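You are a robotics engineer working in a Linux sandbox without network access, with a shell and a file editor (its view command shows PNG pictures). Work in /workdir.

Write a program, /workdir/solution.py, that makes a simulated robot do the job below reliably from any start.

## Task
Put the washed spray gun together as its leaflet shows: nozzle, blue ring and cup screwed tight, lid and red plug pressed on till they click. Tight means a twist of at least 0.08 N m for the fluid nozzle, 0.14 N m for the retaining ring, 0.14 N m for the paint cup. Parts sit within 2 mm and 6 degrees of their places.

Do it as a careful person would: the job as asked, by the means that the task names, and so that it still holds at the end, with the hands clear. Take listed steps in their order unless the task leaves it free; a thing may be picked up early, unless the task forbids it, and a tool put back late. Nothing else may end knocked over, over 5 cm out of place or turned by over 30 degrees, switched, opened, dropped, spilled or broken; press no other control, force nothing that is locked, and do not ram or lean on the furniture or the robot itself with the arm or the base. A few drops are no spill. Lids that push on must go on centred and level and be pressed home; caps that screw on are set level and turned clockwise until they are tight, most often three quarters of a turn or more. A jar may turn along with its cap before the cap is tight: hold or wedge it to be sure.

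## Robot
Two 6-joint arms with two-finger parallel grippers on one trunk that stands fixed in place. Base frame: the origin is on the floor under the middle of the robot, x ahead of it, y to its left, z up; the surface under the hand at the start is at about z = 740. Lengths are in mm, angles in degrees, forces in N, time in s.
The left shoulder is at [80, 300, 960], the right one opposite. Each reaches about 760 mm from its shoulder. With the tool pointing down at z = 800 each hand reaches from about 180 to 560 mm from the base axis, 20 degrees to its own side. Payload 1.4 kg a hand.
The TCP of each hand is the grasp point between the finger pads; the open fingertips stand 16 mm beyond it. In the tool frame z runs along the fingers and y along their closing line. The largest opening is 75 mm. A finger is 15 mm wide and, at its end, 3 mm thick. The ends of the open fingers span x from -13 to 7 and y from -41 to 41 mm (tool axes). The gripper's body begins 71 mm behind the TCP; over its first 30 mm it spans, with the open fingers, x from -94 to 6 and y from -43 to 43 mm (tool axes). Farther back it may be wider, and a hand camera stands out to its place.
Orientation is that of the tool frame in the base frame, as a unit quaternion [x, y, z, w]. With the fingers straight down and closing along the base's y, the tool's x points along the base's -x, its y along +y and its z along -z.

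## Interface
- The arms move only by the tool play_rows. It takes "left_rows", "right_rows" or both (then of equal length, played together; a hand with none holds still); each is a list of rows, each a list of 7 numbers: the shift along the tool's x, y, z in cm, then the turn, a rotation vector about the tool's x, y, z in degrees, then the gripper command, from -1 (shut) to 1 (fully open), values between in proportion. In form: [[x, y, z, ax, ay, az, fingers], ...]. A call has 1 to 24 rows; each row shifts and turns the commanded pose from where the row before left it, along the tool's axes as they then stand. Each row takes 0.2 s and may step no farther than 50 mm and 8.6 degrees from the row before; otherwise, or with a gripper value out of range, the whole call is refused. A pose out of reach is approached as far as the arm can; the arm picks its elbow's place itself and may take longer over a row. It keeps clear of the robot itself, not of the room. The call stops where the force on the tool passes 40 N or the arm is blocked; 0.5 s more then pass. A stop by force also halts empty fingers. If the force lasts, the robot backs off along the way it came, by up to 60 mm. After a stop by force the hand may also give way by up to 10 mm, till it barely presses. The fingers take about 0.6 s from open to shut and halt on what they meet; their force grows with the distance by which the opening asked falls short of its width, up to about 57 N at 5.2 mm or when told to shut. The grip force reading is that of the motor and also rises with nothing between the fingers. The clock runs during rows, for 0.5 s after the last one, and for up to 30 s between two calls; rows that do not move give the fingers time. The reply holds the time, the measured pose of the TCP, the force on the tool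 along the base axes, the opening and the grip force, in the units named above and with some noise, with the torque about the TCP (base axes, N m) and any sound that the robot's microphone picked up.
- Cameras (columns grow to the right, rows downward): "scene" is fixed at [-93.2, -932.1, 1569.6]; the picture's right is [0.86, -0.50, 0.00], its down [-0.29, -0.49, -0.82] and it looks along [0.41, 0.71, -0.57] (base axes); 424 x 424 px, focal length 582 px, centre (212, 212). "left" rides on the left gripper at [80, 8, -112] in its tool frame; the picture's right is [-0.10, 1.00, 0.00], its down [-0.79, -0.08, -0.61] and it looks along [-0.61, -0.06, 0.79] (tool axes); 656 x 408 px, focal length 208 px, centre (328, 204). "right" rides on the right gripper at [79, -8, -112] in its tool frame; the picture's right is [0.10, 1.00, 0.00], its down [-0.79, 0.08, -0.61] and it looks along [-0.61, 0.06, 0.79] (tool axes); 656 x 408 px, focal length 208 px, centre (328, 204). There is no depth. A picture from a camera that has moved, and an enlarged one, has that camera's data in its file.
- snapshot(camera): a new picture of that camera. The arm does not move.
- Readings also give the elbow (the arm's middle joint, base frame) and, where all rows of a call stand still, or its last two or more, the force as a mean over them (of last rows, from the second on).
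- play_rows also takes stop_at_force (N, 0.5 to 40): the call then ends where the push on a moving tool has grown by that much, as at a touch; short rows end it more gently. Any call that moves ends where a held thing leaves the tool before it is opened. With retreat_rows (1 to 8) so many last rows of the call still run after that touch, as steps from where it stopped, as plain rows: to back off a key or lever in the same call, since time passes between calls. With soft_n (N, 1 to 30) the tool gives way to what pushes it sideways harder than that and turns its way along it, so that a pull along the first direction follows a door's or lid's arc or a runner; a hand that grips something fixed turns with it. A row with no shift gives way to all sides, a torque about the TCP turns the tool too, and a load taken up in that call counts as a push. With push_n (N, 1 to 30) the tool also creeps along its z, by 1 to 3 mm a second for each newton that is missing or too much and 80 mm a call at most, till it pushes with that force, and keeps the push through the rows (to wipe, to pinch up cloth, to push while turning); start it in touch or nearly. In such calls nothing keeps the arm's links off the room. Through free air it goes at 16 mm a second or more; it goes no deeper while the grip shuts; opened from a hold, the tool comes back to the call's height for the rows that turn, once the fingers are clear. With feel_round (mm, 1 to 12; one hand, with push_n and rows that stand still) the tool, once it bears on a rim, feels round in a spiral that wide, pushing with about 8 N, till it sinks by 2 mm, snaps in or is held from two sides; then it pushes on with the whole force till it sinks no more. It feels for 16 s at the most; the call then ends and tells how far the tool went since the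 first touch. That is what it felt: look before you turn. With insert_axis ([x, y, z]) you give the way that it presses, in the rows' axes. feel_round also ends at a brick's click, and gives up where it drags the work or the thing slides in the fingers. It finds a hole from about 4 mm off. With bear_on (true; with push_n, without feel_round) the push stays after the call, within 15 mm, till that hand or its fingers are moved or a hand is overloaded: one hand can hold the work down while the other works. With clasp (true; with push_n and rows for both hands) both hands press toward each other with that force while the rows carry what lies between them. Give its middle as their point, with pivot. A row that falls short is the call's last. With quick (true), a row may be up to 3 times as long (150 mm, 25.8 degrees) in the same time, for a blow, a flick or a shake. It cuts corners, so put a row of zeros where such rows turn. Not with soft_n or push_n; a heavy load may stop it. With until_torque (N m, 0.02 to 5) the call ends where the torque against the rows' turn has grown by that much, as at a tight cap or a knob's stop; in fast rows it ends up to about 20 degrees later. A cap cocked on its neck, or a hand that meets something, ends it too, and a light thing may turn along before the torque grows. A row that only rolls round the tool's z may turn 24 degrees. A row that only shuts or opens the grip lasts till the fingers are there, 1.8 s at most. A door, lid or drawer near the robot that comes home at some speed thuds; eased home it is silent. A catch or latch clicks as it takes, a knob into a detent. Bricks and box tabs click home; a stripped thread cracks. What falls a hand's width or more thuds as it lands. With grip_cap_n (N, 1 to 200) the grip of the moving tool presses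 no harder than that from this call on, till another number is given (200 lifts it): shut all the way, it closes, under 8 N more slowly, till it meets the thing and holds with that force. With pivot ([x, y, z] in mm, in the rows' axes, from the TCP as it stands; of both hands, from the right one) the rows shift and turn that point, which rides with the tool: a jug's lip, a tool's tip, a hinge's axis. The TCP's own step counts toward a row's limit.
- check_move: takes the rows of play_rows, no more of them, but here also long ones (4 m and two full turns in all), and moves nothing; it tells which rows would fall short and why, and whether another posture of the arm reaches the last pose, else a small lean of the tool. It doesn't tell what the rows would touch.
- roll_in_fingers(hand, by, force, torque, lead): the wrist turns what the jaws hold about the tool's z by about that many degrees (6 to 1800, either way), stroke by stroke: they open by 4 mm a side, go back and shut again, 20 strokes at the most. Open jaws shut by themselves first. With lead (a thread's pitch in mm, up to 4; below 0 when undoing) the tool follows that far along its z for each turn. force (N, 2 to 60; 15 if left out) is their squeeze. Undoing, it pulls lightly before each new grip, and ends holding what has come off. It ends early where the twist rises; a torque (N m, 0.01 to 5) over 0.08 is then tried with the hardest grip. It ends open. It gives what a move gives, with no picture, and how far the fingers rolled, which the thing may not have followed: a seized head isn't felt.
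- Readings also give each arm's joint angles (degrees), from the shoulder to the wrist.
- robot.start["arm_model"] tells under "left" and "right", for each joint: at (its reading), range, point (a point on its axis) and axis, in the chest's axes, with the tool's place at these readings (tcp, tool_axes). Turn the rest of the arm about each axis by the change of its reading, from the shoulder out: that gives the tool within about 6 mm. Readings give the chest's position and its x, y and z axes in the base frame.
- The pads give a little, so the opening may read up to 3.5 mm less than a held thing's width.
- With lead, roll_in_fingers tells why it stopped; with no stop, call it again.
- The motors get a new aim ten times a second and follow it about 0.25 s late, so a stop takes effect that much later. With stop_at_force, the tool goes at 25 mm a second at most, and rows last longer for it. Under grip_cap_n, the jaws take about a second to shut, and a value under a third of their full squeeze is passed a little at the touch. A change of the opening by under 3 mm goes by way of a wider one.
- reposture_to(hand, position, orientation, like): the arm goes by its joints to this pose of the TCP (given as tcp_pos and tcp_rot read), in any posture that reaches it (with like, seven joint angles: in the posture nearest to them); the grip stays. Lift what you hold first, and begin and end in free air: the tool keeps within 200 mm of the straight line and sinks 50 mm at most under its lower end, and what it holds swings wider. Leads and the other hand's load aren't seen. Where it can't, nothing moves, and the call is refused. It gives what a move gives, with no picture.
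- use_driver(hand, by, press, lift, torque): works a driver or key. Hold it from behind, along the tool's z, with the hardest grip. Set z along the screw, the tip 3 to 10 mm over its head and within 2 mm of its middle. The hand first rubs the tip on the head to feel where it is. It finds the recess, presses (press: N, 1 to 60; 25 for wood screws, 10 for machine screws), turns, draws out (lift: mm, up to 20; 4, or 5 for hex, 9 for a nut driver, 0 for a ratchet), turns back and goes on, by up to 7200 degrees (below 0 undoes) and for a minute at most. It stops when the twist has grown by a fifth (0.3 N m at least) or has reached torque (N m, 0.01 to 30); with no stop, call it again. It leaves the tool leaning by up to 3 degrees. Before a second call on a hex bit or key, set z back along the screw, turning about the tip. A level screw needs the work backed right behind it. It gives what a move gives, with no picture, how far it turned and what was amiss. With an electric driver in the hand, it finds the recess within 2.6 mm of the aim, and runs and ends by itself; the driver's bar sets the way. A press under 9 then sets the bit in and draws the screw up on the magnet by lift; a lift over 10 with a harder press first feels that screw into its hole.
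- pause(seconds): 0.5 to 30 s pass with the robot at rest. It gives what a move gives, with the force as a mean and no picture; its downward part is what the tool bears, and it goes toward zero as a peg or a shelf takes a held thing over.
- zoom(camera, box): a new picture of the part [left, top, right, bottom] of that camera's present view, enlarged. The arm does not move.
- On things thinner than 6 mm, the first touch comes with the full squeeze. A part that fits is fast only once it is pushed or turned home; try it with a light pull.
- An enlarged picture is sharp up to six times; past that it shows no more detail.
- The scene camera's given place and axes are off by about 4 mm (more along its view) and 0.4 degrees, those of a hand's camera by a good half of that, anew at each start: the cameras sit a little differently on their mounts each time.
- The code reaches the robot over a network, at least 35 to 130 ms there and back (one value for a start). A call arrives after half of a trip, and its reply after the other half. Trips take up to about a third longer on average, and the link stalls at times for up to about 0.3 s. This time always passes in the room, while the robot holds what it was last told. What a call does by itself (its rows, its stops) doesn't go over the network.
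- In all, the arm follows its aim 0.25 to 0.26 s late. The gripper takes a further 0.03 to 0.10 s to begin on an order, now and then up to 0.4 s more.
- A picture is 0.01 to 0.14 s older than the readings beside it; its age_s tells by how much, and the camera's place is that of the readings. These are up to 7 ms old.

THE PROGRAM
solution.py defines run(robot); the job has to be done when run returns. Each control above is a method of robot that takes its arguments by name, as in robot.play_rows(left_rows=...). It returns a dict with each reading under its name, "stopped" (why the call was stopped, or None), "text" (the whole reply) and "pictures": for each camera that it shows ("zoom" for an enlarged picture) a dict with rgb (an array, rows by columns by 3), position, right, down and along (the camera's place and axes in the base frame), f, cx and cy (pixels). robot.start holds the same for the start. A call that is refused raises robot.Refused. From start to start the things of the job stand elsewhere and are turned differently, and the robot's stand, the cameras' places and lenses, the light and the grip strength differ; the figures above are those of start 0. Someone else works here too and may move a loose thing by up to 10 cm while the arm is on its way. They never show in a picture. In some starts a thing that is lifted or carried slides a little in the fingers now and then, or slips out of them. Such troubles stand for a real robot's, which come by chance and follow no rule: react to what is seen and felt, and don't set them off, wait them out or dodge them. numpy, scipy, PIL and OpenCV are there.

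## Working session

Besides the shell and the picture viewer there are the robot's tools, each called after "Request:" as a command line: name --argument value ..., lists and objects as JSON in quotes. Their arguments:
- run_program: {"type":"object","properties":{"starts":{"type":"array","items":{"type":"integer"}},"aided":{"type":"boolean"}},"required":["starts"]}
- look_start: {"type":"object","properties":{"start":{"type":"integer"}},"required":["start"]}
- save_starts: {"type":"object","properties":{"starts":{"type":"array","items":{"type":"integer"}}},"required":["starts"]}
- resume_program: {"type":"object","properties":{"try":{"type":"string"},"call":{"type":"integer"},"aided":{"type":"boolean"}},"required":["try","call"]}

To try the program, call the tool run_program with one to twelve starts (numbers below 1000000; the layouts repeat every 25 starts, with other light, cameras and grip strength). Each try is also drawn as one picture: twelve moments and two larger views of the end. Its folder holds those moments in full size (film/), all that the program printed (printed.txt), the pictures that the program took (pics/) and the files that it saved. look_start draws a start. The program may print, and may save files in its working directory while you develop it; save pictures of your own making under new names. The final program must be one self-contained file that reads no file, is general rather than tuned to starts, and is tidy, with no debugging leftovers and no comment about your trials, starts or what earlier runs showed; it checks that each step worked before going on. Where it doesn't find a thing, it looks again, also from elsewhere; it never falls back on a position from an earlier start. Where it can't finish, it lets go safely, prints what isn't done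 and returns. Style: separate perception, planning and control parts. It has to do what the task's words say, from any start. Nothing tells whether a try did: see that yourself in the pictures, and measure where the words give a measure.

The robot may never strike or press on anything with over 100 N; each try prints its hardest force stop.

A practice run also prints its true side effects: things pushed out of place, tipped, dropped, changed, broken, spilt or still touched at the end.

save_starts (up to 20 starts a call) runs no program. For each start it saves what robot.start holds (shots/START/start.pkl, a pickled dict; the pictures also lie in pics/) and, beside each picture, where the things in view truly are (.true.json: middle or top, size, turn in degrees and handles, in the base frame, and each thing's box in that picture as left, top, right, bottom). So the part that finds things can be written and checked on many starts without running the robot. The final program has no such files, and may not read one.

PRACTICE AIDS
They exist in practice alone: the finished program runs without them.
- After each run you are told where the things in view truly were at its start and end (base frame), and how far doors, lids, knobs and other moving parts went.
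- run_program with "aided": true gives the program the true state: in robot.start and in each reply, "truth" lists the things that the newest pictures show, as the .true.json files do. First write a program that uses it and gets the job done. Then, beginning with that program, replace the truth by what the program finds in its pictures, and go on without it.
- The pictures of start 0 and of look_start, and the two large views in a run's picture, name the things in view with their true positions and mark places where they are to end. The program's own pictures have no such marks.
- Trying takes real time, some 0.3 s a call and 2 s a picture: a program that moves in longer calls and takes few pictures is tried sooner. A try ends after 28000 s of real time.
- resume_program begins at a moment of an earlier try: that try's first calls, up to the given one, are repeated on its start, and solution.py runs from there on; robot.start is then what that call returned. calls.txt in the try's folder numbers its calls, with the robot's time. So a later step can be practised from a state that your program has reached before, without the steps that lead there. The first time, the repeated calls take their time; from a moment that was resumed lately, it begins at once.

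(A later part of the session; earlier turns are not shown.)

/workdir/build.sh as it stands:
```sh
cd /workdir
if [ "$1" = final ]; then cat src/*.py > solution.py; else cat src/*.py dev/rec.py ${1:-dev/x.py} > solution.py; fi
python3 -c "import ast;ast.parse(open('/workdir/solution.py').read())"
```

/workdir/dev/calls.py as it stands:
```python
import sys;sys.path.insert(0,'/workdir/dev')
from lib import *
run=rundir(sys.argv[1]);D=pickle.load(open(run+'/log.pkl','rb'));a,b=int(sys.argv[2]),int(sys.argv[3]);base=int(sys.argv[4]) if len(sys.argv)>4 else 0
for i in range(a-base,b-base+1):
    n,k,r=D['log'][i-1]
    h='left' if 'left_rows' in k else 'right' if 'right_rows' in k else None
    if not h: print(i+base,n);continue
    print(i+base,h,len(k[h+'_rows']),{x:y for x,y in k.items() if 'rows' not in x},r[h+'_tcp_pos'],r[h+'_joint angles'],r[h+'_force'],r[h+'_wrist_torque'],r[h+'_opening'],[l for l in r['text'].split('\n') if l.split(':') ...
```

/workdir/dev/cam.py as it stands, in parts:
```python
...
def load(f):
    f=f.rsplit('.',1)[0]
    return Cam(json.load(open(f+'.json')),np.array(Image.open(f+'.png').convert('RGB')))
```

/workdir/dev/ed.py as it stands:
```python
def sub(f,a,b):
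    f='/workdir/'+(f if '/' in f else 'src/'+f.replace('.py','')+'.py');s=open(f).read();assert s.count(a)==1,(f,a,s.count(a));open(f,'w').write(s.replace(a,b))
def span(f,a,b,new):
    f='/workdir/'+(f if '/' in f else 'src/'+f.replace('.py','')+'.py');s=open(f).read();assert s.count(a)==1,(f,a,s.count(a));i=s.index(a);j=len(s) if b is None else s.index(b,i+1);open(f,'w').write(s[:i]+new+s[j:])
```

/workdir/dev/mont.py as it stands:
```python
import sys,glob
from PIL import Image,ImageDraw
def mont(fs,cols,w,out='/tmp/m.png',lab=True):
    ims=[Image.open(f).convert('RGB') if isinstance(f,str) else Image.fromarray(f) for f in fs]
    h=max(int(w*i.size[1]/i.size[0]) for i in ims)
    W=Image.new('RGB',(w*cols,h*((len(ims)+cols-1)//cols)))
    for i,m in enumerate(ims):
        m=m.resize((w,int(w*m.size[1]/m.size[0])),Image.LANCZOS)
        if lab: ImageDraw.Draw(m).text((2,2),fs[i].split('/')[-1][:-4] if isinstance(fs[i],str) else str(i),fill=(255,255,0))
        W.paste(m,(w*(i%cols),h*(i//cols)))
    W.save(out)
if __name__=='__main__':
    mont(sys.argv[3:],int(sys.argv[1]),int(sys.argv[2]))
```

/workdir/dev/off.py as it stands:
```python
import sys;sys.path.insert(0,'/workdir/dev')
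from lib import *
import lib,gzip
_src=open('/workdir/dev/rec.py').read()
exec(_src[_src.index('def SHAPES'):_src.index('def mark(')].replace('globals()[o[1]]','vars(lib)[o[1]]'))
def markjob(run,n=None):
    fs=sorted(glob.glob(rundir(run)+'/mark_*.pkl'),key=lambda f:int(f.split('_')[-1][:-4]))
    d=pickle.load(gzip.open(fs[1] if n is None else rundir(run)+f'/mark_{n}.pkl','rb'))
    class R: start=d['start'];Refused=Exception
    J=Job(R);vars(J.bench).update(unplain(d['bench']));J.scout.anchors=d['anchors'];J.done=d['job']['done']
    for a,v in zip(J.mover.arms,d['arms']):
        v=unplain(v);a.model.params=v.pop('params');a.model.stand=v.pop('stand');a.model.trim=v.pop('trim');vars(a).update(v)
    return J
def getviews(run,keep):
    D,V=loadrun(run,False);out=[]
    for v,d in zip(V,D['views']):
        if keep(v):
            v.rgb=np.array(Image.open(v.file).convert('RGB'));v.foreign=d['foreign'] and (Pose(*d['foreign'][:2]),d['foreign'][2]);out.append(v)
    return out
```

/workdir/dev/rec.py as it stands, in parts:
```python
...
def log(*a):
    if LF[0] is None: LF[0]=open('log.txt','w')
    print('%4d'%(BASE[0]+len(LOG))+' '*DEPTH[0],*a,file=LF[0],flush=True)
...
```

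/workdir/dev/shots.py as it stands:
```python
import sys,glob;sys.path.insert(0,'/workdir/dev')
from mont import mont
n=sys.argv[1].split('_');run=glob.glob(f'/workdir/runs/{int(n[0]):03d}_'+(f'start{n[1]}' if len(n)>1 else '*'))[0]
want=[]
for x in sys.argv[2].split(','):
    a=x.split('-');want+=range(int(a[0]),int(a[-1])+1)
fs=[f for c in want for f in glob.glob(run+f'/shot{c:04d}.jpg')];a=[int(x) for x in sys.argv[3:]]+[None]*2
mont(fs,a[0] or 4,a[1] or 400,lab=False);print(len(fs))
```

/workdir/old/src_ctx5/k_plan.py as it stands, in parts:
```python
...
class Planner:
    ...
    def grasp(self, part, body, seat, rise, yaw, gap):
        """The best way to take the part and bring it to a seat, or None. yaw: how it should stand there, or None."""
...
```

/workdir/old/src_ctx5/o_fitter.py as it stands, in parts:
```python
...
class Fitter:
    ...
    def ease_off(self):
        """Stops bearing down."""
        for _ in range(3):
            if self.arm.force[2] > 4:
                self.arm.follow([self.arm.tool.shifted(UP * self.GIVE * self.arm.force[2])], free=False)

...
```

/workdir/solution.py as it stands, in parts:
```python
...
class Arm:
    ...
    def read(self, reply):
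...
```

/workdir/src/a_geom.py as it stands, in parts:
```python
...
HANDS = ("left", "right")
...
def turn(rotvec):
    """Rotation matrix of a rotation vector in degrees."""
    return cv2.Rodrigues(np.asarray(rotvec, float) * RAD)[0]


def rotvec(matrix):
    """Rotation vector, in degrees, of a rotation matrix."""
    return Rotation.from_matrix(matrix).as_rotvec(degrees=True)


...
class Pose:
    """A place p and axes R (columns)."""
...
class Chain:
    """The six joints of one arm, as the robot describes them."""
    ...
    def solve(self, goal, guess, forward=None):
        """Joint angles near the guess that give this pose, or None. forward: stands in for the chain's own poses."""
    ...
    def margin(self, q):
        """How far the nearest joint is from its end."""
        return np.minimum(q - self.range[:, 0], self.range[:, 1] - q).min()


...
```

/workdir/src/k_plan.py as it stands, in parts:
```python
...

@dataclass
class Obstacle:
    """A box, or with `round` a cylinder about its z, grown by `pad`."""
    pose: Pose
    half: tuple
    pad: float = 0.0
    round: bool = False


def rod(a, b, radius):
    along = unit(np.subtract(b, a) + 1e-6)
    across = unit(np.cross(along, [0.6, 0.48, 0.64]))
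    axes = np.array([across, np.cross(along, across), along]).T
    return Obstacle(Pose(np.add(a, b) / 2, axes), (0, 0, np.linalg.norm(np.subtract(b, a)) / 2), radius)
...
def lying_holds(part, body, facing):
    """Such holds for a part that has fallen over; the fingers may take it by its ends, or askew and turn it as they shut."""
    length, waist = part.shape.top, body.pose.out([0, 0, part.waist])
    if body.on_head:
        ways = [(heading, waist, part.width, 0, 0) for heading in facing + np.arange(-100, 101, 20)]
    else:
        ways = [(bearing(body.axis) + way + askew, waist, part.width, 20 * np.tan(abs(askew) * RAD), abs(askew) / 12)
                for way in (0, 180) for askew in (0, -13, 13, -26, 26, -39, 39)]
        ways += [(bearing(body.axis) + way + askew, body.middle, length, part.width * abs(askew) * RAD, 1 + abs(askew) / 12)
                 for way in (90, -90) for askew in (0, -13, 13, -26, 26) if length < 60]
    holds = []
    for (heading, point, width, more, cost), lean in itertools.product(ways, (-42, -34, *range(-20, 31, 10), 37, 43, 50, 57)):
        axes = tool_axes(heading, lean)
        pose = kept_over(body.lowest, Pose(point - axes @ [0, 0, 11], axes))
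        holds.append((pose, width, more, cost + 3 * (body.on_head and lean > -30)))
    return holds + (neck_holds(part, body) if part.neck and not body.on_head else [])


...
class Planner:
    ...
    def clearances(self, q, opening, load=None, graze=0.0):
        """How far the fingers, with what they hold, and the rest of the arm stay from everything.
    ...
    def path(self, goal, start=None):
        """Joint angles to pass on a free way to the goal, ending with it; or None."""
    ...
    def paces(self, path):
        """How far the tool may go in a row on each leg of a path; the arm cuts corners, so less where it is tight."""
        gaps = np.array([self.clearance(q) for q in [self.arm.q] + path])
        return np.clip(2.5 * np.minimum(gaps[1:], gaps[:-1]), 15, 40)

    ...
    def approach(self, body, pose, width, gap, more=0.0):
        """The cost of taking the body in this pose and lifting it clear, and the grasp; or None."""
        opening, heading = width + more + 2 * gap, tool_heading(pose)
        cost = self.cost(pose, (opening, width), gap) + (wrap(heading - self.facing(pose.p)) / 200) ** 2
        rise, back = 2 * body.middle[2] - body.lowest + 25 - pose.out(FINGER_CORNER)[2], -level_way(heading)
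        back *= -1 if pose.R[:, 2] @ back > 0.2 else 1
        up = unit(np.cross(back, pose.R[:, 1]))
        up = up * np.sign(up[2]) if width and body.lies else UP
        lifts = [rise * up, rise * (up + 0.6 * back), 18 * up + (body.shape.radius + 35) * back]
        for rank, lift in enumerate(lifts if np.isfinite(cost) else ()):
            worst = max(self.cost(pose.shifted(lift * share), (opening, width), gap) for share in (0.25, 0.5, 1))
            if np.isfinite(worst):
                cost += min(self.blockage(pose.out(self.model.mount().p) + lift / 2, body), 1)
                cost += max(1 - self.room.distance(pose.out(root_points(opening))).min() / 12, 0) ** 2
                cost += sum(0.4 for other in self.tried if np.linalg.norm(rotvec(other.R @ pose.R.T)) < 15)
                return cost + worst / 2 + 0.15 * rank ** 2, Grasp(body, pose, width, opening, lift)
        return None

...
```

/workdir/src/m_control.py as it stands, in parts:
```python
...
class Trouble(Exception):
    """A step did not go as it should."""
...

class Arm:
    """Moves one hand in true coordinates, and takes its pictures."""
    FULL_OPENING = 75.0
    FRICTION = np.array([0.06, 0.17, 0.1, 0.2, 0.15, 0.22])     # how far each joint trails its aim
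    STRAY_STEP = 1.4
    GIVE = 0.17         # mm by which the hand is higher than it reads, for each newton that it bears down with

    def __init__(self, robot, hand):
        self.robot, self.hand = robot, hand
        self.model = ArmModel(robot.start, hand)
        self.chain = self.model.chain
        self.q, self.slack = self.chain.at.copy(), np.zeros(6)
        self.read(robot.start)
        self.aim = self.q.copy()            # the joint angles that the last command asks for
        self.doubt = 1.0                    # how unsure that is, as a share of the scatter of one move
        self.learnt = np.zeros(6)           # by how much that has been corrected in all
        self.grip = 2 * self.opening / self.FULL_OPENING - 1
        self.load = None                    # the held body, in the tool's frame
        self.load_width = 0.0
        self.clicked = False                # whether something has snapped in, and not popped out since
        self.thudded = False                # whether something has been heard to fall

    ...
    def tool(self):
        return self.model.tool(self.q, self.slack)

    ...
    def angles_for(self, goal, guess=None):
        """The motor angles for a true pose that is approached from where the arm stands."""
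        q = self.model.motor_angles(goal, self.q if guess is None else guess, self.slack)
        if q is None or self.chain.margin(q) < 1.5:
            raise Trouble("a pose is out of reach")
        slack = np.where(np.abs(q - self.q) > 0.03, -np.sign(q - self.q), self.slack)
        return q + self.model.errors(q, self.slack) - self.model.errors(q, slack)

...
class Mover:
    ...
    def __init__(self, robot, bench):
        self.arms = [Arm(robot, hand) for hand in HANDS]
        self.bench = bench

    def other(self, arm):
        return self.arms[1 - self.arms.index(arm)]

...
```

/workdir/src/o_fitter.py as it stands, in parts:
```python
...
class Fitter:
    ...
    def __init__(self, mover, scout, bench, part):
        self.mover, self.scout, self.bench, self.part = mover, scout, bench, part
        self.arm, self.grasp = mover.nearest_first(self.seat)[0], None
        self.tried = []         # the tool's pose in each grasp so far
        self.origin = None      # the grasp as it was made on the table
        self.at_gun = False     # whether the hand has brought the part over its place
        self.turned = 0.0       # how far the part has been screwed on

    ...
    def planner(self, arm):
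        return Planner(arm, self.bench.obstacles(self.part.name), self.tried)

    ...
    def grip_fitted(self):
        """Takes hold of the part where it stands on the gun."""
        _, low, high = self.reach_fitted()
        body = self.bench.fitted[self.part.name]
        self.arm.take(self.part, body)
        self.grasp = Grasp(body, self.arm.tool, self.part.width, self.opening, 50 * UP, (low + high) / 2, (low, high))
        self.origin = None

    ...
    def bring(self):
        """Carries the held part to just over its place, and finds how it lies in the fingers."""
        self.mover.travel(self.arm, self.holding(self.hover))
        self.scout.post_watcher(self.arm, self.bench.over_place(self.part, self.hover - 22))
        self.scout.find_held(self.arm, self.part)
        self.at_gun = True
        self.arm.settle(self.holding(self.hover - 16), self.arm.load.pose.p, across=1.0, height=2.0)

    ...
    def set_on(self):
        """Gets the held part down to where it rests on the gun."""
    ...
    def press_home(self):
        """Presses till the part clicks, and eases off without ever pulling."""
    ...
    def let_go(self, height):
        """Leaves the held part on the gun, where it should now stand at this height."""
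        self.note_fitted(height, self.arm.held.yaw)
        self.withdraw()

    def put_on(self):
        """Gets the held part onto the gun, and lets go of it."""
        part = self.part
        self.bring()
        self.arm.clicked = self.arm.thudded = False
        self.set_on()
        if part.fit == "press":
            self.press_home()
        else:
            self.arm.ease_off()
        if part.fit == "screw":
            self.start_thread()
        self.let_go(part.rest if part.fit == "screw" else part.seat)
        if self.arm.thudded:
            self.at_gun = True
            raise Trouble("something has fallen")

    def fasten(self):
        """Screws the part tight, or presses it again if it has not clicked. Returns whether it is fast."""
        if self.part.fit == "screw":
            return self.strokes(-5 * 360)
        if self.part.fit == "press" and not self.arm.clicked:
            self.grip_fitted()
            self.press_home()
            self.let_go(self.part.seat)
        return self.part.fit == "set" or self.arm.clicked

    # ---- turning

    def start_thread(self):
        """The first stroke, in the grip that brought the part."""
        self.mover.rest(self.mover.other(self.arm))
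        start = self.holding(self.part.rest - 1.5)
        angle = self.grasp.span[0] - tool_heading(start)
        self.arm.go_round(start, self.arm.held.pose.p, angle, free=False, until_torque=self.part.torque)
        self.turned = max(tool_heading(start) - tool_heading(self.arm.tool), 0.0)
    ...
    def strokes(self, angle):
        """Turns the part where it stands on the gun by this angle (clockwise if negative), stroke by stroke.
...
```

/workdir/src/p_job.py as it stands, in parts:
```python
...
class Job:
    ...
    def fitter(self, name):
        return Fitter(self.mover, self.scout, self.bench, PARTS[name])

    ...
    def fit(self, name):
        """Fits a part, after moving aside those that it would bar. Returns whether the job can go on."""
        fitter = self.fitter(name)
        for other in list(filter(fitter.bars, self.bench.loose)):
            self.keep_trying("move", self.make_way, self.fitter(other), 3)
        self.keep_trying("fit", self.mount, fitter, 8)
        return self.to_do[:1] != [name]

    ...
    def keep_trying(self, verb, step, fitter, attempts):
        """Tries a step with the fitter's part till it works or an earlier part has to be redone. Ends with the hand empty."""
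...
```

View /tmp/m.png

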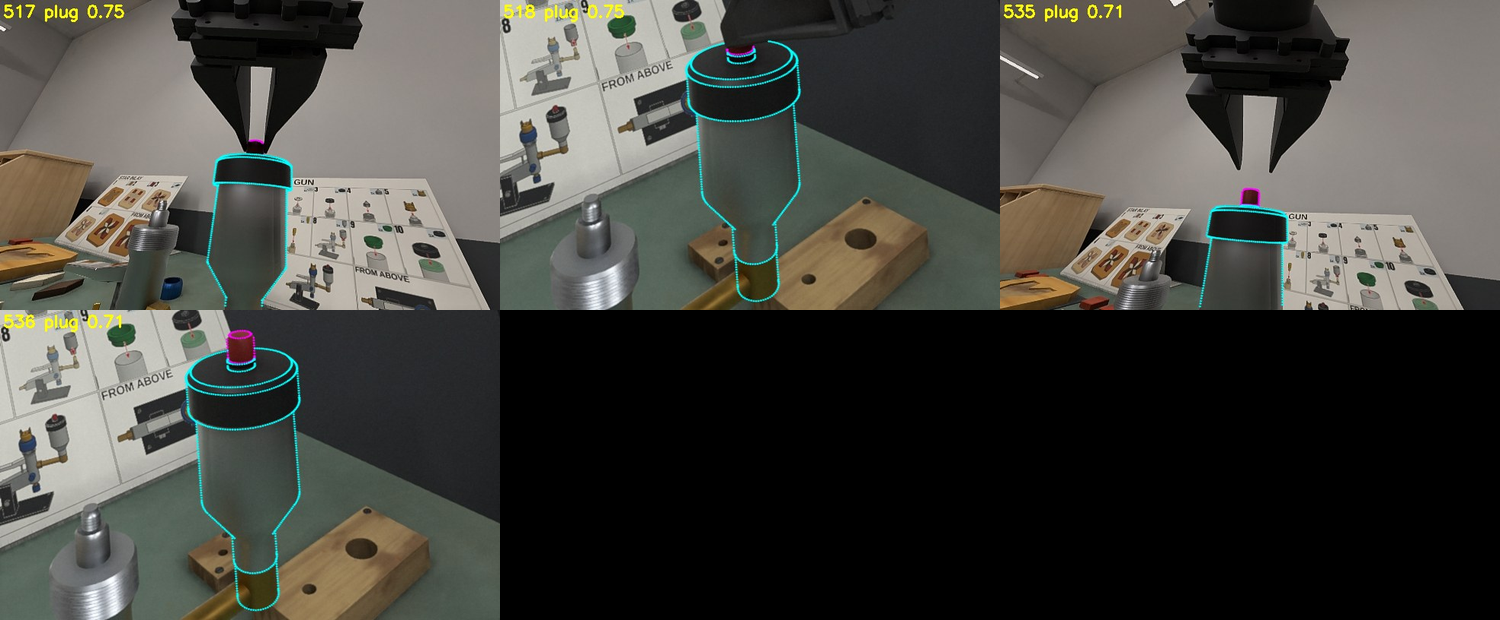

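```bash
cd /workdir && cat > /tmp/t304.py <<'E'
import sys;sys.path.insert(0,'/workdir/dev')
from off import *
J=markjob('57_304',355)
D=pickle.load(open('/workdir/runs/057_start304/log.pkl','rb'))
arm=J.mover.arms[1]
print(J.bench.fitted.keys(),J.bench.loose.keys(),J.bench.places['inlet'].pose.p)
n,k,r0=D['log'][350];n,k,r=D['log'][351]
print(r['text'][:600])
q0=np.array(r0['right_joint angles'])[Chain.USED]
pose=arm.chain.pose(q0);q=q0;arm.opening=62;arm.load=None
P=J.mover.planner(arm)
for row in k['right_rows']:
    pose=pose@Pose(10*np.array(row[:3]),turn(np.array(row[3:6])));q=arm.chain.solve(pose,q)
    print(np.round(row,1),arm.model.tool(q).p,np.round(P.clearances(q,62),1))
q=np.array(r['right_joint angles'])[Chain.USED];print(arm.model.tool(q).p,P.clearances(q,62))
E
python3 /tmp/t304.py; python3 dev/shots.py 57_304 346-350 3 500; cp /tmp/m.png /tmp/m1.png; python3 dev/shots.py 57_301 680-691 3 500;  awk '$1>=676 && $1<=700' runs/057_start301/log.txt | grep -v "anchor\|aim_camera\|between_fingers\|head pan" | cut -c1-260;python3 dev/calls.py 57_301 686 692 | cut -c1-260
```

```text
dict_keys(['filter', 'cup']) dict_keys(['baffle', 'nozzle', 'gasket', 'ring', 'air cap', 'plug', 'lid']) [ 467.09 -143.34  862.72]
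t: 690.4
left_tcp_pos: [308.9, 339.4, 1009.2]
left_tcp_rot: [-0.044, 0.961, 0.009, 0.271]
left_force: [-0.4, -0.5, 0.0]
left_wrist_torque: [0.03, -0.03, 0.02]
left_opening: 74.8
left_gripper_force: 0.0
left_joint angles: [-10.3, -23.6, 0.0, 119.3, 52.9, 87.0, -4.2]
left_elbow: [-24.0, 285.1, 1202.1]
right_tcp_pos: [427.7, -120.4, 806.8]
right_tcp_rot: [-0.2, 0.857, 0.111, 0.461]
right_force: [-3.5, 0.3, 0.3]
right_wrist_torque: [-0.1, -0.8, -0.21]
right_opening: 65.5
right_gripper_force: 0.0
right_joint angles: [25.8, 23.0, 0.0, 145.0, -44.6, 89.4, -0.1]
right_elbow: [170.9, -246.0, 1202.8]
ri
[-0.3  0.4  1.   0.4 -2.3 -0.3  0.7] [ 366.85 -136.06  888.59] [41.4 57.6]
[-0.4  1.   1.7  0.5 -4.7 -0.4  0.7] [ 374.   -122.    876.09] [32.6 49.5]
[-0.2  1.3  1.7  0.2 -5.9 -0.1  0.7] [ 379.06 -105.23  863.75] [29.  46.1]
[ 0.   1.4  1.1 -0.1 -6.   0.4  0.7] [379.91 -89.95 855.37] [33.4 50.4]
[ 0.1  1.1  0.5 -0.4 -4.8  0.6  0.7] [377.85 -79.02 851.45] [41.  58.2]
[ 0.1  0.5  0.1 -0.3 -2.4  0.4  0.7] [375.9  -74.13 850.49] [45.7 63.3]
[ 0.2 -0.4  0.4  0.   0.  -0.   0.7] [379.59 -76.94 847.09] [41.6 58. ]
[ 0.3 -0.8  0.7 -0.   0.1 -0.   0.7] [386.92 -82.69 840.33] [33.5 47.7]
[ 0.4 -1.1  0.9 -0.   0.  -0.   0.7] [395.69 -90.47 831.74] [23.8 35.7]
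[ 0.5 -1.1  0.8 -0.  -0.  -0.   0.7] [403.98 -98.89 823.16] [14.5 25.4]
[ 0.5 -1.2  0.8 -0.  -0.1 -0.1  0.7] [ 411.79 -107.76  814.53] [ 6.8 17.4]
[ 0.6 -1.2  0.7 -0.  -0.1 -0.1  0.7] [ 418.97 -117.24  805.89] [ 5.3 11.6]
[ 0.5 -1.   0.5 -0.  -0.1 -0.1  0.7] [ 424.36 -125.08  799.06] [4.1 8.8]
[ 0.2 -0.5  0.2  0.  -0.1 -0.   0.7] [ 426.85 -129.09  795.57] [3.9 8.2]
[ 420.33 -121.69  803.04] (np.float64(5.922526228391843), np.float64(13.20877419205673))
3
3
 680  lay_down: None  F[-0.2  0.2 -2.5] T-0.05 op25.8 
 682  spot_part: plug right guess [353.23 -26.88 740.33] -> NONE (Fit(plug[347.01 -32.95 739.58] y0.0 t1.6 s0.40 n196) c0.58) 
 682  spot_part: plug right guess [353.23 -26.88 734.33] -> NONE (Fit(plug[352.12 -27.59 733.22] y0.0 t0.0 s0.41 n231) c0.58) 
 684  spot_part: plug right guess [353.23 -26.88 740.33] -> NONE (Fit(plug[352.87 -37.11 739.61] y-0.0 t2.4 s0.40 n175) c0.58) 
 684  spot_part: plug right guess [353.23 -26.88 734.33] -> [ 0.38 -2.61 -1.25] y-0 s0.46 n233 c0.83 
 684  spot_fallen: plug [353.23 -26.88 734.33] Fit(plug[353.68 -26.7  752.56] y-90.4 t178.6 s0.76 n224.0) h98 
 684  way_to_gun: None
 684  way_to_gun: None
 684  way_to_gun: None
 684  way_to_gun: None
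 684  way_to_gun: None
 684  way_to_gun: None
 684  way_to_gun: None
 684  way_to_gun: None
 684  way_to_gun: None
 684  way_to_gun: None
 684  way_to_gun: None
 684  way_to_gun: None
 684  way_to_gun: None
 684  way_to_gun: None
 684  way_to_gun: None
 684  way_to_gun: None
 684  way_to_gun: None
 684  way_to_gun: None
 684  way_to_gun: None
 684  way_to_gun: None
 684  way_to_gun: None
 684  way_to_gun: None
 684  way_to_gun: None
 684  way_to_gun: None
 684  way_to_gun: [left Grasp(plug[348.89  38.98 743.91] y7.0 t90.0 take -83 lean -15 open 26.0 lift [-0.   -0.   34.21] put -47 span [-107.   13.])]
 684  way_to_move: [left Grasp(plug[353.68 -26.7  752.56] y-90.4 t178.6 take -148 lean -42 open 26.0 lift [ 0.    0.   33.34] put 0 span []) Grasp(plug[348.89  38.98 743.91] y7.0 t90.0 take -82 lean 49 open 26.0 lift [ 0.93  0.14 40.42] put 0 span [])]
 684  pick left Grasp(plug[353.68 -26.7  752.56] y-90.4 t178.6 take -148 lean -42 open 26.0 lift [ 0.    0.   33.34] put 0 span [])
 688   spot_part: plug left guess [353.68 -26.7  752.56] -> [ 0.92 -0.13  2.28] y-90 s0.99 n139 c0.75 
 691   settle: miss [-0.74  0.8  -4.46] F[-2.2  0.8 11.8]
 691   !! pick the fingers do not get round the plug
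 691  !! TROUBLE plug the fingers do not get round the plug
 691 recover _ True
 694 == mark plug call 694 t 1350.7 cpu 370
 694 MOUNT plug 2
 694  survey 2
686 left 2 {'grip_cap_n': 200} [304.2, 341.7, 1011.2] [-9.9, -25.0, 0.0, 119.9, 53.1, 88.7, -3.8] [2.4, 1.1, 1.6] [0.02, -0.01, -0.03] 25.5 []
687 left 24 {} [342.0, -38.1, 798.7] [68.9, 56.0, 0.0, 81.5, 49.3, 131.2, -75.1] [-2.5, 5.1, 2.5] [-0.01, 0.06, 0.01] 25.5 []
688 zoom
689 left 2 {} [342.4, -40.5, 798.4] [69.1, 56.8, 0.0, 80.4, 50.0, 131.7, -74.9] [-0.4, 4.3, 1.5] [-0.03, 0.06, -0.02] 25.5 []
690 left 8 {'stop_at_force': 15.0} [342.7, -42.1, 770.9] [69.2, 61.0, 0.0, 79.5, 46.8, 132.1, -74.7] [-1.1, 1.5, 6.1] [-0.36, 0.54, -0.11] 25.5 []
691 left 3 {} [344.2, -40.8, 770.3] [69.0, 61.2, 0.0, 79.4, 46.8, 132.4, -74.7] [-2.2, 0.8, 11.8] [-0.79, 1.11, -0.21] 25.5 []
692 left 2 {'grip_cap_n': 200} [342.6, -38.0, 771.4] [69.1, 61.3, 0.0, 79.1, 48.4, 132.4, -74.7] [-4.6, 4.8, 14.6] [-1.12, 1.15, -0.66] 35.0 []
```

View /tmp/m1.png

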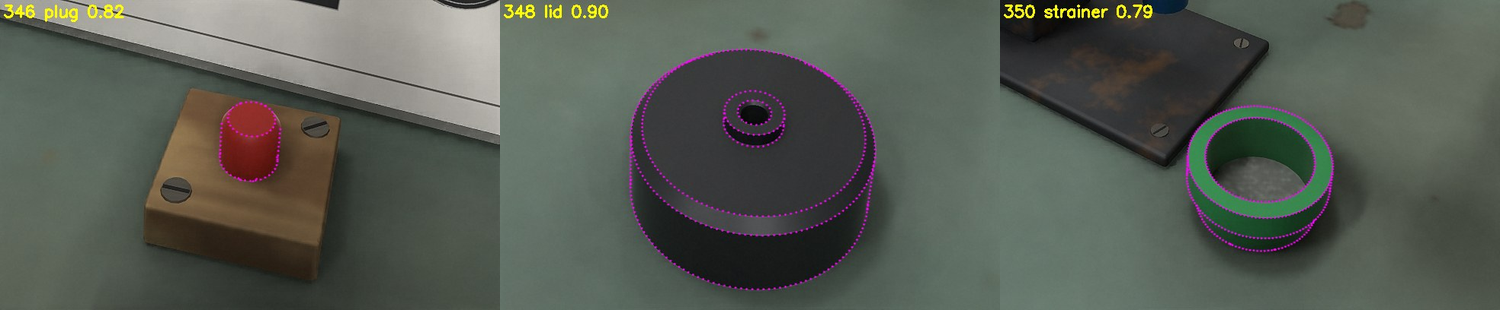

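View /tmp/m.png

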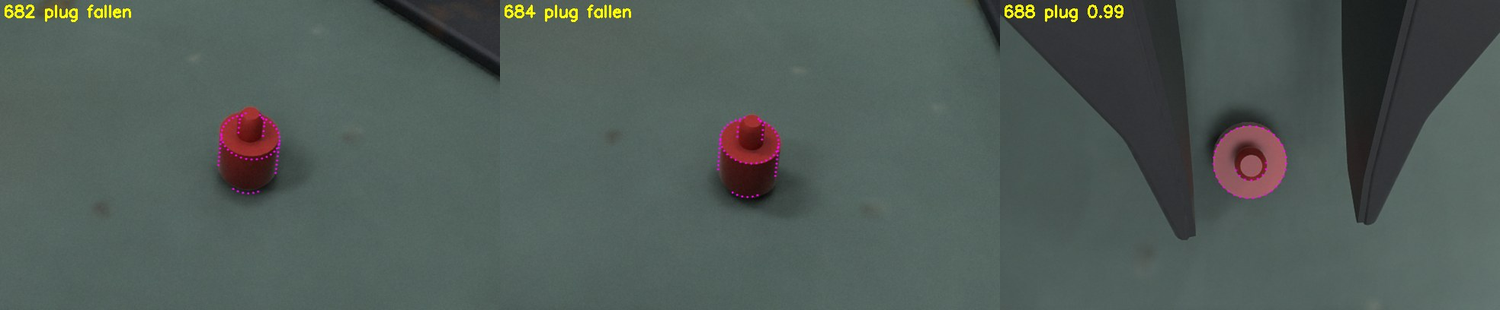

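```bash
cd /workdir && python3 - <<'E'
import pickle,glob,collections
C=collections.Counter();seqs=collections.Counter()
for f in sorted(glob.glob('runs/0[45]*/log.pkl')):
    try: D=pickle.load(open(f,'rb'))
    except Exception as e: continue
    s=[]
    for i,(n,k,r) in enumerate(D['log']):
        h=r.get('heard')
        if h: C[n,str(h)]+=1;s.append(str(h))
    seqs[tuple(s)]+=1
print(C);print(seqs)
E
grep -n "heard" runs/035_start8/log.txt; grep -n "clicked\|thudded" src/*.py dev/rec.py dev/x*.py | cut -c1-170; grep -n "pickle.dump(dict(n=n" dev/rec.py; grep -n '"lid"\|"plug"' -A3 src/e_parts.py
```

```text
Counter({('play_rows', 'snap'): 144, ('play_rows', 'thud'): 28, ('play_rows', 'thud, thud'): 4, ('play_rows', 'pop'): 2})
Counter({('snap', 'snap'): 65, (): 17, ('thud',): 7, ('snap',): 5, ('thud', 'thud'): 4, ('thud', 'snap', 'snap'): 2, ('thud', 'thud, thud'): 1, ('thud', 'thud, thud', 'thud'): 1, ('thud', 'thud, thud', 'thud, thud'): 1, ('thud', 'thud', 'thud'): 1, ('thud', 'thud', 'thud', 'thud'): 1, ('snap', 'snap', 'pop', 'snap'): 1, ('snap', 'pop', 'snap'): 1})
487: 890      >> heard: snap
518: 923      >> heard: snap
524: 928      >> heard: pop
src/m_control.py:48:        self.clicked = False                # whether something has snapped in, and not popped out since
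src/m_control.py:49:        self.thudded = False                # whether something has been heard to fall
src/m_control.py:105:            self.thudded |= "thud" in str(reply.get("heard"))
src/m_control.py:107:                self.clicked = sound == "snap"
src/o_fitter.py:252:            if aside < 3.5 and reached < part.rest + 2.2 and tilt < (20 if part.fit == "set" else 5) and not arm.thudded:
src/o_fitter.py:255:            if arm.thudded:
src/o_fitter.py:265:        while not arm.clicked and arm.force[2] < 28 and depth < 25:
src/o_fitter.py:294:        self.arm.clicked = self.arm.thudded = False
src/o_fitter.py:303:        if self.arm.thudded:
src/o_fitter.py:308:        """Screws the part tight, or presses it again if it has not clicked. Returns whether it is fast."""
src/o_fitter.py:311:        if self.part.fit == "press" and not self.arm.clicked:
src/o_fitter.py:315:        return self.part.fit == "set" or self.arm.clicked
src/p_job.py:140:            if fitter.grasp.span and not afresh and not arm.thudded:
49:    pickle.dump(dict(n=n,start=st,anchors=J.scout.anchors,bench=plain(vars(J.bench)),job={k:plain(v) for k,v in vars(J).items() if k not in('bench','mover','scout','mishaps')},arms=[plain({**{k:v for k,v in vars(a).items() if k not in('robot','model','chain')},'params':a.model.params,'stand':a.model.stand,'trim':a.model.trim}) for a in J.mover.arms]),gzip.open(f'mark_{n}.pkl','wb'))
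132:    Part("lid",
133-         Shape([(25.5, 0), (28.5, 0), (28.5, 15.9), (26, 18.5), (7, 18.5), (7, 22), (3.9, 22), (3, 21), (3, 15), (25.5, 15)],
134-               rims=(1, 2, 3, 4, 5, 6)),
135-         Blob("black", 26, 0, 17), "inlet", width=57, pinch=3, squeeze=25, entry=81.8, rest=67.8, seat=66.4, fit="press"),
136:    Part("plug",
137-         Shape([(0, 0), (1.8, 0), (2.9, 1.5), (2.9, 6), (6.85, 6), (6.85, 16.7), (5.5, 18.1), (0, 18.1)],
138-               rims=(4, 6), soft=(2,)),
139-         Blob("red", 6, 7, 17), "inlet", width=14, pinch=8, squeeze=20, entry=88.4, rest=83.4, seat=82.4,
```

```bash
cd /workdir && cp -r src old/src_ctx11a && cat > /tmp/e.py <<'E'
import sys;sys.path.insert(0,'/workdir/dev')
from ed import *
sub('m_control','''class Arm:
    """Moves one hand''','''@dataclass
class Heard:
    """What the microphone has picked up of the work on a part."""
    clicks: int = 0     # how many more things have snapped in than popped out
    thud: bool = False  # whether something has fallen

    def note(self, sounds):
        self.clicks += sounds.count("snap") - sounds.count("pop")
        self.thud |= "thud" in sounds


class Arm:
    """Moves one hand''')
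sub('m_control','''    def __init__(self, robot, hand):
        self.robot, self.hand = robot, hand
''','''    def __init__(self, robot, hand, heard):
        self.robot, self.hand, self.heard = robot, hand, heard
''')
sub('m_control','''        self.clicked = False                # whether something has snapped in, and not popped out since
        self.thudded = False                # whether something has been heard to fall
''','')
sub('m_control','''            self.thudded |= "thud" in str(reply.get("heard"))
            for sound in re.findall("snap|pop", str(reply.get("heard"))):
                self.clicked = sound == "snap"
''','''            self.heard.note(str(reply.get("heard")))
''')
sub('m_control','''        self.arms = [Arm(robot, hand) for hand in HANDS]
        self.bench = bench
''','''        self.bench, self.heard = bench, Heard()
        self.arms = [Arm(robot, hand, self.heard) for hand in HANDS]
''')
sub('m_control','self.chain.margin(q) < 1.5:','self.chain.margin(q) < min(1.5, self.chain.margin(self.q) - 0.5):')
sub('o_fitter','''        self.mover, self.scout, self.bench, self.part = mover, scout, bench, part
''','''        self.mover, self.scout, self.bench, self.part, self.heard = mover, scout, bench, part, mover.heard
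''')
sub('o_fitter','and not arm.thudded:','and not self.heard.thud:')
sub('o_fitter','''            if arm.thudded:
''','''            if self.heard.thud:
''')
sub('o_fitter','while not arm.clicked and','while self.heard.clicks < 1 and')
span('o_fitter','    def put_on(self):','    # ---- turning','''    def put_on(self):
        """Gets the held part onto the gun, and lets go of it. A hand that holds it from the side does not press it."""
        part = self.part
        presses = part.fit == "press" and not self.grasp.body.lies
        self.bring()
        self.heard.thud = False
        self.set_on()
        if presses:
            self.press_home()
        else:
            self.arm.ease_off()
        if part.fit == "screw":
            self.start_thread()
        self.let_go(part.seat if presses or part.fit == "set" else part.rest)
        if self.heard.thud:
            self.at_gun = True
            raise Trouble("something has fallen")

    def fasten(self):
        """Screws the part tight, or presses it if it has not clicked. Returns whether it is fast."""
        if self.part.fit == "screw":
            return self.strokes(-5 * 360)
        if self.part.fit == "press" and self.heard.clicks < 1:
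            self.grip_fitted()
            self.press_home()
            self.let_go(self.part.seat)
        return self.part.fit == "set" or self.heard.clicks > 0

''')
sub('p_job','not afresh and not arm.thudded:','not afresh and not fitter.heard.thud:')
sub('p_job','''        self.keep_trying("fit", self.mount, fitter, 8)
''','''        fitter.heard.clicks = 0
        self.keep_trying("fit", self.mount, fitter, 8)
''')
sub('k_plan','(-42, -34, *range(-20, 31, 10), 37, 43, 50, 57)','(-37, -32, *range(-20, 31, 10), 37, 43, 50, 57)')
sub('k_plan','np.minimum(gaps[1:], gaps[:-1]), 15, 40)','np.minimum(gaps[1:], gaps[:-1]), 8, 40)')
sub('k_plan','cost += sum(0.4 for other in self.tried if np.linalg.norm(rotvec(other.R @ pose.R.T)) < 15)','cost += 0.4 * sum(np.linalg.norm(rotvec(other.R @ pose.R.T)) < 15 for other in self.tried) ** 2')
E
cat dev/ed.py; python3 /tmp/e.py; grep -n "def put_on" -A36 src/o_fitter.py; grep -n "\bre\.\|^import\|^from" src/*.py; grep -n "Arm(" dev/*.py src/*.py | cut -c1-120
```

```text
def sub(f,a,b):
    f='/workdir/'+(f if '/' in f else 'src/'+f.replace('.py','')+'.py');s=open(f).read();assert s.count(a)==1,(f,a,s.count(a));open(f,'w').write(s.replace(a,b))
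def span(f,a,b,new):
    f='/workdir/'+(f if '/' in f else 'src/'+f.replace('.py','')+'.py');s=open(f).read();assert s.count(a)==1,(f,a,s.count(a));i=s.index(a);j=len(s) if b is None else s.index(b,i+1);open(f,'w').write(s[:i]+new+s[j:])
290:    def put_on(self):
291-        """Gets the held part onto the gun, and lets go of it. A hand that holds it from the side does not press it."""
292-        part = self.part
293-        presses = part.fit == "press" and not self.grasp.body.lies
294-        self.bring()
295-        self.heard.thud = False
296-        self.set_on()
297-        if presses:
298-            self.press_home()
299-        else:
300-            self.arm.ease_off()
301-        if part.fit == "screw":
302-            self.start_thread()
303-        self.let_go(part.seat if presses or part.fit == "set" else part.rest)
304-        if self.heard.thud:
305-            self.at_gun = True
306-            raise Trouble("something has fallen")
307-
308-    def fasten(self):
309-        """Screws the part tight, or presses it if it has not clicked. Returns whether it is fast."""
310-        if self.part.fit == "screw":
311-            return self.strokes(-5 * 360)
312-        if self.part.fit == "press" and self.heard.clicks < 1:
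313-            self.grip_fitted()
314-            self.press_home()
315-            self.let_go(self.part.seat)
316-        return self.part.fit == "set" or self.heard.clicks > 0
317-
318-    # ---- turning
319-
320-    def start_thread(self):
321-        """The first stroke, in the grip that brought the part."""
322-        self.mover.rest(self.mover.other(self.arm))
323-        start = self.holding(self.part.rest - 1.5)
324-        angle = self.grasp.span[0] - tool_heading(start)
325-        self.arm.go_round(start, self.arm.held.pose.p, angle, free=False, until_torque=self.part.torque)
326-        self.turned = max(tool_heading(start) - tool_heading(self.arm.tool), 0.0)
src/a_geom.py:9:import copy
src/a_geom.py:10:import functools
src/a_geom.py:11:import itertools
src/a_geom.py:12:import re
src/a_geom.py:13:from dataclasses import dataclass, field, replace
src/a_geom.py:15:import cv2
src/a_geom.py:16:import numpy as np
src/a_geom.py:17:from scipy.sparse.csgraph import connected_components, dijkstra
src/a_geom.py:18:from scipy.spatial import ConvexHull
src/a_geom.py:19:from scipy.spatial.transform import Rotation
dev/e1.py:2:    R=Rec(robot); L=Arm(R,'left'); A=Arm(R,'right')
dev/e2.py:13:        A=Arm(R,h);K=Kin(robot.start,h); home=(A.p.copy(),A.M.copy()); q0=K.at.copy(); n=0
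dev/e3run.py:2:    R=Rec(robot);arms={h:Arm(R,h) for h in HANDS};L,A=arms['left'],arms['right']
dev/e4run.py:2:    R=Rec(robot);arms={h:Arm(R,h) for h in HANDS};L,A=arms['left'],arms['right'];known1(arms)
dev/e5run.py:4:    R=Rec(robot);arms={h:Arm(R,h) for h in HANDS};L,A=arms['left'],arms['right'];known1(arms)
dev/e6run.py:2:    R=Rec(robot);arms={h:Arm(R,h) for h in HANDS};L,A=arms['left'],arms['right'];known1(arms)
dev/e7run.py:2:    R=Rec(robot);arms={h:Arm(R,h) for h in HANDS};L,A=arms['left'],arms['right'];known1(arms)
dev/xlag.py:26:        arm=Arm(robot,h)
src/m_control.py:303:        self.arms = [Arm(robot, hand, self.heard) for hand in HANDS]
```

```bash
cd /workdir && sed -i '/^import re$/d' src/a_geom.py && sed -i "s/if k not in('robot','model','chain')}/if k not in('robot','model','chain','heard')}/" dev/rec.py && sh build.sh final && (python3 -m pyflakes solution.py 2>&1 | head; awk 'length>130{print FILENAME": "FNR": "length}' src/*.py; python3 - <<'E'
import re,ast
s=open('/workdir/solution.py').read()
t=ast.parse(s)
names=set()
for n in ast.walk(t):
    if isinstance(n,(ast.FunctionDef,ast.ClassDef)): names.add(n.name)
    if isinstance(n,ast.Assign):
        for x in n.targets:
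            for y in ast.walk(x):
                if isinstance(y,ast.Name): names.add(y.id)
                if isinstance(y,ast.Attribute): names.add(y.attr)
for n in sorted(names):
    if len(re.findall(r'\b'+n+r'\b',s))<2: print('unused',n)
print(len(s.splitlines()))
E
); cat src/a_geom.py | head -120
```

```text
python3.13: No module named pyflakes
unused __matmul__
unused __post_init__
2986
"""Puts the spray gun together as its leaflet shows.

Perception calibrates the arms from their own pictures, finds the gun and its parts, and fits their outlines to close views.
Planning chooses grasps, viewpoints and free paths. Control takes each part to the gun while the other hand's camera watches,
sets, screws or presses it on, and checks that it sits before the job goes on to the next.

Lengths are in mm and angles in degrees, in the base frame unless said otherwise.
"""
import copy
import functools
import itertools
from dataclasses import dataclass, field, replace

import cv2
import numpy as np
from scipy.sparse.csgraph import connected_components, dijkstra
from scipy.spatial import ConvexHull
from scipy.spatial.transform import Rotation

# =====================================================================================
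# Geometry and kinematics
# =====================================================================================

UP = np.array([0.0, 0.0, 1.0])
RAD = np.pi / 180
HANDS = ("left", "right")
SIDE = {"left": 1.0, "right": -1.0}


def unit(v):
    v = np.asarray(v, float)
    return v / np.linalg.norm(v, axis=-1, keepdims=True)


def skew(v):
    """Cross-product matrices of one or many vectors."""
    v = np.asarray(v, float)
    s = np.zeros(v.shape[:-1] + (3, 3))
    s[..., 0, 1], s[..., 0, 2], s[..., 1, 2] = -v[..., 2], v[..., 1], -v[..., 0]
    return s - np.swapaxes(s, -1, -2)


def turn(rotvec):
    """Rotation matrix of a rotation vector in degrees."""
    return cv2.Rodrigues(np.asarray(rotvec, float) * RAD)[0]


def rotvec(matrix):
    """Rotation vector, in degrees, of a rotation matrix."""
    return Rotation.from_matrix(matrix).as_rotvec(degrees=True)


def nearest_rotation(matrix):
    u, _, vt = np.linalg.svd(matrix)
    return u @ vt


def angle_between(a, b):
    return np.degrees(np.arccos(np.clip(unit(a) @ unit(b), -1, 1)))


def swing(a, b):
    """The least turn, as a rotation vector, that takes one direction to another."""
    return unit(np.cross(a, b) + [1e-9, 0, 0]) * angle_between(a, b)


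def bearing(v):
    return np.degrees(np.arctan2(v[1], v[0]))


def wrap(angle, period=360.0):
    return (angle + period / 2) % period - period / 2


def level_way(heading):
    return np.array([np.cos(heading * RAD), np.sin(heading * RAD), 0.0])


@dataclass
class Pose:
    """A place p and axes R (columns)."""
    p: np.ndarray
    R: np.ndarray

    def __matmul__(self, other):
        return Pose(self.p + self.R @ other.p, self.R @ other.R)

    def inverse(self):
        return Pose(-self.R.T @ self.p, self.R.T)

    def out(self, points):
        """From this frame into its parent."""
        return np.asarray(points, float) @ self.R.T + self.p

    def into(self, points):
        """From the parent into this frame."""
        return (np.asarray(points, float) - self.p) @ self.R

    def shifted(self, by):
        return Pose(self.p + by, self.R)

    def turned(self, by, about):
        r = turn(by)
        return Pose(about + r @ (self.p - about), r @ self.R)


def tool_axes(heading, lean, roll=0.0):
    """Fingers pointing down, leaned by `lean` toward `heading`; with no roll they close level."""
    down = np.diag([-1.0, 1.0, -1.0])
    return turn([0, 0, heading]) @ turn([0, -lean, 0]) @ down @ turn([0, 0, roll])


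def tool_heading(tool):
    return bearing(np.cross(tool.R[:, 1], UP))


@dataclass
class Posture:
    """An arm at some joint angles: its tool, and a point on and the direction of each joint's axis."""
    tool: Pose
```

```bash
cd /workdir && cat src/e_parts.py src/h_bench.py
```

```text
# =====================================================================================
# The spray gun and its parts
# =====================================================================================

def hexagon_edges(across_flats, height):
    """Edges of a hexagonal prism with two of its corners on the x axis."""
    angles = np.radians(np.arange(0, 420, 60))
    corners = np.c_[np.cos(angles), np.sin(angles)] * across_flats / np.sqrt(3)
    level = [[[*corners[i], z], [*corners[i + 1], z]] for i in range(6) for z in (0, height)]
    return np.array(level + [[[*corner, 0], [*corner, height]] for corner in corners[:6]])


def horn_edges(foot, top, half_width, low, high):
    """Edges of two horns on the x axis; foot and top are their spans along it."""
    edges = []
    for s in (1, -1):
        for y in (half_width, -half_width):
            edges += [[(s * a, y, low), (s * b, y, high)] for a, b in zip(foot, top)]
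            edges.append([(s * x, y, high) for x in top])
        edges += [[(s * x, half_width, high), (s * x, -half_width, high)] for x in top]
    return np.array(edges, float)


@dataclass
class Blob:
    """The bulk of a thing as it looks from afar: a drum or tube of one colour."""
    colour: str
    radius: float
    low: float
    high: float
    hole: float = 0.0


# The two places on the gun that take parts; heights count from their tops.
HEAD = Shape([(0, -43), (14, -43), (18, -34.8), (18, -22.5), (16.8, -20.7), (7, -20.7), (7, -9.5), (5.8, -8.1), (3.7, -8.1),
              (3.7, -2), (3, 0), (0, 0)], rims=(2, 3, 4, 7, 10), plain=(1, 8))
INLET = Shape([(0, -30.5), (10.5, -30.5), (10.5, -12.2), (6.9, -12.2), (6.9, -2), (6.2, 0), (5.1, 0), (4.6, -0.5), (4.6, -14),
               (0, -14)], rims=(1, 2, 5, 6))
HEAD_BLOB, INLET_BLOB = Blob("steel", 15, -70, -18), Blob("yellow", 8, -32, -6)
HEAD_HEIGHT = 181.0                 # of the gun on its stand
INLET_FROM_HEAD = (85.0, -52.5)     # how far aside and how much higher


@dataclass(eq=False)
class Part:
    """A loose part. Heights on it count from its lowest point, heights on the gun from the top of its place."""
    name: str
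    shape: Shape
    blob: Blob
    place: str
    width: float        # where the fingers take it
    pinch: float        # the height of the fingers' lowest corner on it
    squeeze: float      # N
    entry: float        # where it first meets what it goes on or into
    rest: float         # how far it can be lowered
    seat: float         # where it ends
    fit: str = "set"    # set, screw or press
    torque: float = 0.0                 # N m; well over what makes it tight, since friction blurs the reading
    holder: tuple = ()                  # how high it stands in its holder, and the height of that holder
    side: Blob = None                   # its blob when it has fallen over, if that is another
    flat: bool = False                  # whether it always lands on a face, and has two that are alike
    neck: tuple = ()                    # the height and width of a place on it that stays off the table when it lies

    @property
    def feet(self):
        """The heights above the table at which it may stand."""
        return [*self.holder[:1], 0.0]

    @property
    def looks(self):
        """Its blobs, each with a height above the table for its foot: standing, and fallen over."""
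        side = self.side or self.blob
        fallen = [] if self.flat else [(side, self.shape.radius - (side.low + side.high) / 2)]
        return [(self.blob, foot) for foot in self.feet] + fallen

    @property
    def highest_pinch(self):
        corners = self.shape.profile
        return max(self.pinch, corners[corners[:, 0] > self.width / 2 - 0.3, 1].max() - 4.5)

    @property
    def waist(self):
        """The height of a place on it with room for the fingers to both sides."""
        return self.pinch + min(6.0, (self.highest_pinch + 4.5 - self.pinch) / 2)

    @property
    def by_flats(self):
        return self.shape.period == 60

    @property
    def lined_up(self):
        """Whether it has to stand in line with the gun."""
        return self.shape.period == 180


PARTS = {part.name: part for part in (      # in the leaflet's order
    Part("gasket",
         Shape([(7.3, 0), (16.5, 0), (16.5, 3.6), (16.3, 3.8), (8.1, 3.8), (7.3, 3.2)], rims=(1, 3, 4)),
         Blob("white", 15, 0, 4, hole=8), "head", width=33, pinch=-2.5, squeeze=8, entry=-8, rest=-17.5, seat=-20.7,
         holder=(16, 8), flat=True),
    Part("baffle",
         Shape([(7.5, 0), (16.5, 0), (16.5, 8.2), (16.1, 8.6), (8, 8.6), (7.5, 8.1)], rims=(1, 3, 4)),
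         Blob("black", 15, 0, 8), "head", width=33, pinch=1.8, squeeze=15, entry=-8, rest=-16.7, seat=-16.7, flat=True),
    Part("nozzle",
         Shape([(3.9, 0), (9.4, 0), (9.4, 10), (8.5, 10), (8.5, 12), (1.25, 20.2), (1.25, 22.4), (0, 22.4), (0, 9), (3.9, 9)],
               rims=(0, 3, 6), lines=hexagon_edges(19, 10), period=60, plain=(1,)),
         Blob("steel", 8, 2, 14), "head", width=19, pinch=2.5, squeeze=20, entry=0, rest=-5, seat=-8.1,
         fit="screw", torque=0.3),
    Part("air cap",
         Shape([(2.1, 0), (16.5, 0), (16.5, 4), (14.4, 4), (14.4, 20.2), (11.8, 24), (2.1, 24)], rims=(1, 2, 5, 6), soft=(4,),
               lines=horn_edges((7.5, 13.4), (10.9, 13.2), 3.4, 24, 34.3), period=180,
               blocks=(((8.3, -3.4, 24), (13.2, 3.4, 34.3)), ((-13.2, -3.4, 24), (-8.3, 3.4, 34.3)))),
         Blob("yellow", 13, 2, 25), "head", width=28.6, pinch=8.5, squeeze=15, entry=4, rest=-8.1, seat=-8.1),
    Part("ring",
         Shape([(18.5, 0), (21.2, 0), (22, 2.2), (22, 18.1), (19.35, 24), (14.8, 24), (14.8, 20.4), (18.5, 20.4)],
               rims=(0, 4, 5), soft=(1, 2, 3, 6)),
         Blob("blue", 20, 2, 22), "head", width=44, pinch=4, squeeze=20, entry=6, rest=-20.6, seat=-24.4,
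         fit="screw", torque=0.42),
    Part("filter",
         Shape([(0, 0), (2.9, 0), (4.25, 2.4), (4.25, 11), (6, 11), (6, 26), (4.3, 28), (0, 28)], rims=(4, 6), soft=(1, 2)),
         Blob("yellow", 5, 12, 27), "inlet", width=12, pinch=17, squeeze=10, entry=0, rest=-11, seat=-11, holder=(11, 22)),
    Part("cup",     # its outside mirrors the table, so as it stands its blob is its dark mouth
         Shape([(9, 0), (11, 0), (11, 14.3), (25, 32.3), (25, 85), (23.3, 85), (23.3, 32.3), (9, 14.3)],
               rims=(0, 1, 4, 5), soft=(3,)),
         Blob("black", 21, 82, 86), "inlet", width=50, pinch=45, squeeze=40, entry=0, rest=-8.6, seat=-12.2,
         fit="screw", torque=0.42, holder=(8, 22), side=Blob("steel", 36, 35, 65), neck=(5, 22)),
    Part("strainer",
         Shape([(0, 0), (20, 0), (21.5, 2), (21.5, 12), (25, 12), (25, 21), (18.9, 21), (18.9, 2), (0, 2)], rims=(2, 4, 5, 6)),
         Blob("green", 24, 8, 20, hole=17), "inlet", width=50, pinch=13.5, squeeze=12, entry=72.8, rest=60.8, seat=60.8),
    Part("lid",
         Shape([(25.5, 0), (28.5, 0), (28.5, 15.9), (26, 18.5), (7, 18.5), (7, 22), (3.9, 22), (3, 21), (3, 15), (25.5, 15)],
               rims=(1, 2, 3, 4, 5, 6)),
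         Blob("black", 26, 0, 17), "inlet", width=57, pinch=3, squeeze=25, entry=81.8, rest=67.8, seat=66.4, fit="press"),
    Part("plug",
         Shape([(0, 0), (1.8, 0), (2.9, 1.5), (2.9, 6), (6.85, 6), (6.85, 16.7), (5.5, 18.1), (0, 18.1)],
               rims=(4, 6), soft=(2,)),
         Blob("red", 6, 7, 17), "inlet", width=14, pinch=8, squeeze=20, entry=88.4, rest=83.4, seat=82.4,
         fit="press", holder=(6, 12)),
)}


# =====================================================================================
# Perception: what is known of the bench
# =====================================================================================

class Bench:
    """The table and all that has been seen on it."""

    def __init__(self, table):
        self.table = table      # its height
        self.palettes = {}      # of each hand's camera
        self.places = {}        # the gun's head and inlet
        self.loose = {}         # parts on the table
        self.fitted = {}        # parts on the gun
        self.holders = {}       # of the parts that came in one
        self.unknown = []       # things that were taken for parts, but are not to be made out
        self.boards, self.clutter = [], []

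    @property
    def gun(self):
        """The frame at the top of the head, with x toward the handle."""
        head, inlet = (self.places[name].pose.p for name in ("head", "inlet"))
        return upright(head, bearing(head - inlet))

    def over_place(self, part, height):
        return self.places[part.place].pose.p + height * UP

    def stack(self, place, without=None):
        """A place on the gun with the parts that are on it."""
        base = self.places[place]
        on_it = [body for name, body in self.fitted.items() if PARTS[name].place == place and name != without]
        return Body(Stack([Body(b.shape, base.pose.inverse() @ b.pose) for b in [base] + on_it]), base.pose)

    def bearings(self, part, body):
        """How far a body is aside of the part's place, how high over it, and how much it is tilted."""
        offset = body.pose.p - self.over_place(part, 0)
        return np.hypot(*offset[:2]), offset[2], body.tilt

    def out_of_line(self, body):
        """The turn that would bring a body in line with the gun."""
        return wrap(bearing(self.gun.R[:, 0]) - body.yaw, 180)

    def bodies(self, without=None):
        return [body for name, body in {**self.loose, **self.fitted}.items() if name != without]

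    def things(self, without=None):
        """All that stands on the table, as obstacles."""
        gun = gun_obstacles(self.gun) if self.places else []
        bodies = self.bodies(without) + self.unknown + list(self.holders.values())
        return gun + self.boards + self.clutter + [body_obstacle(body) for body in bodies]

    def obstacles(self, without=None):
        return [block(upright([0, 0, self.table]), (200, 1500), (-1500, 1500), (-60, 0))] + self.things(without)
```

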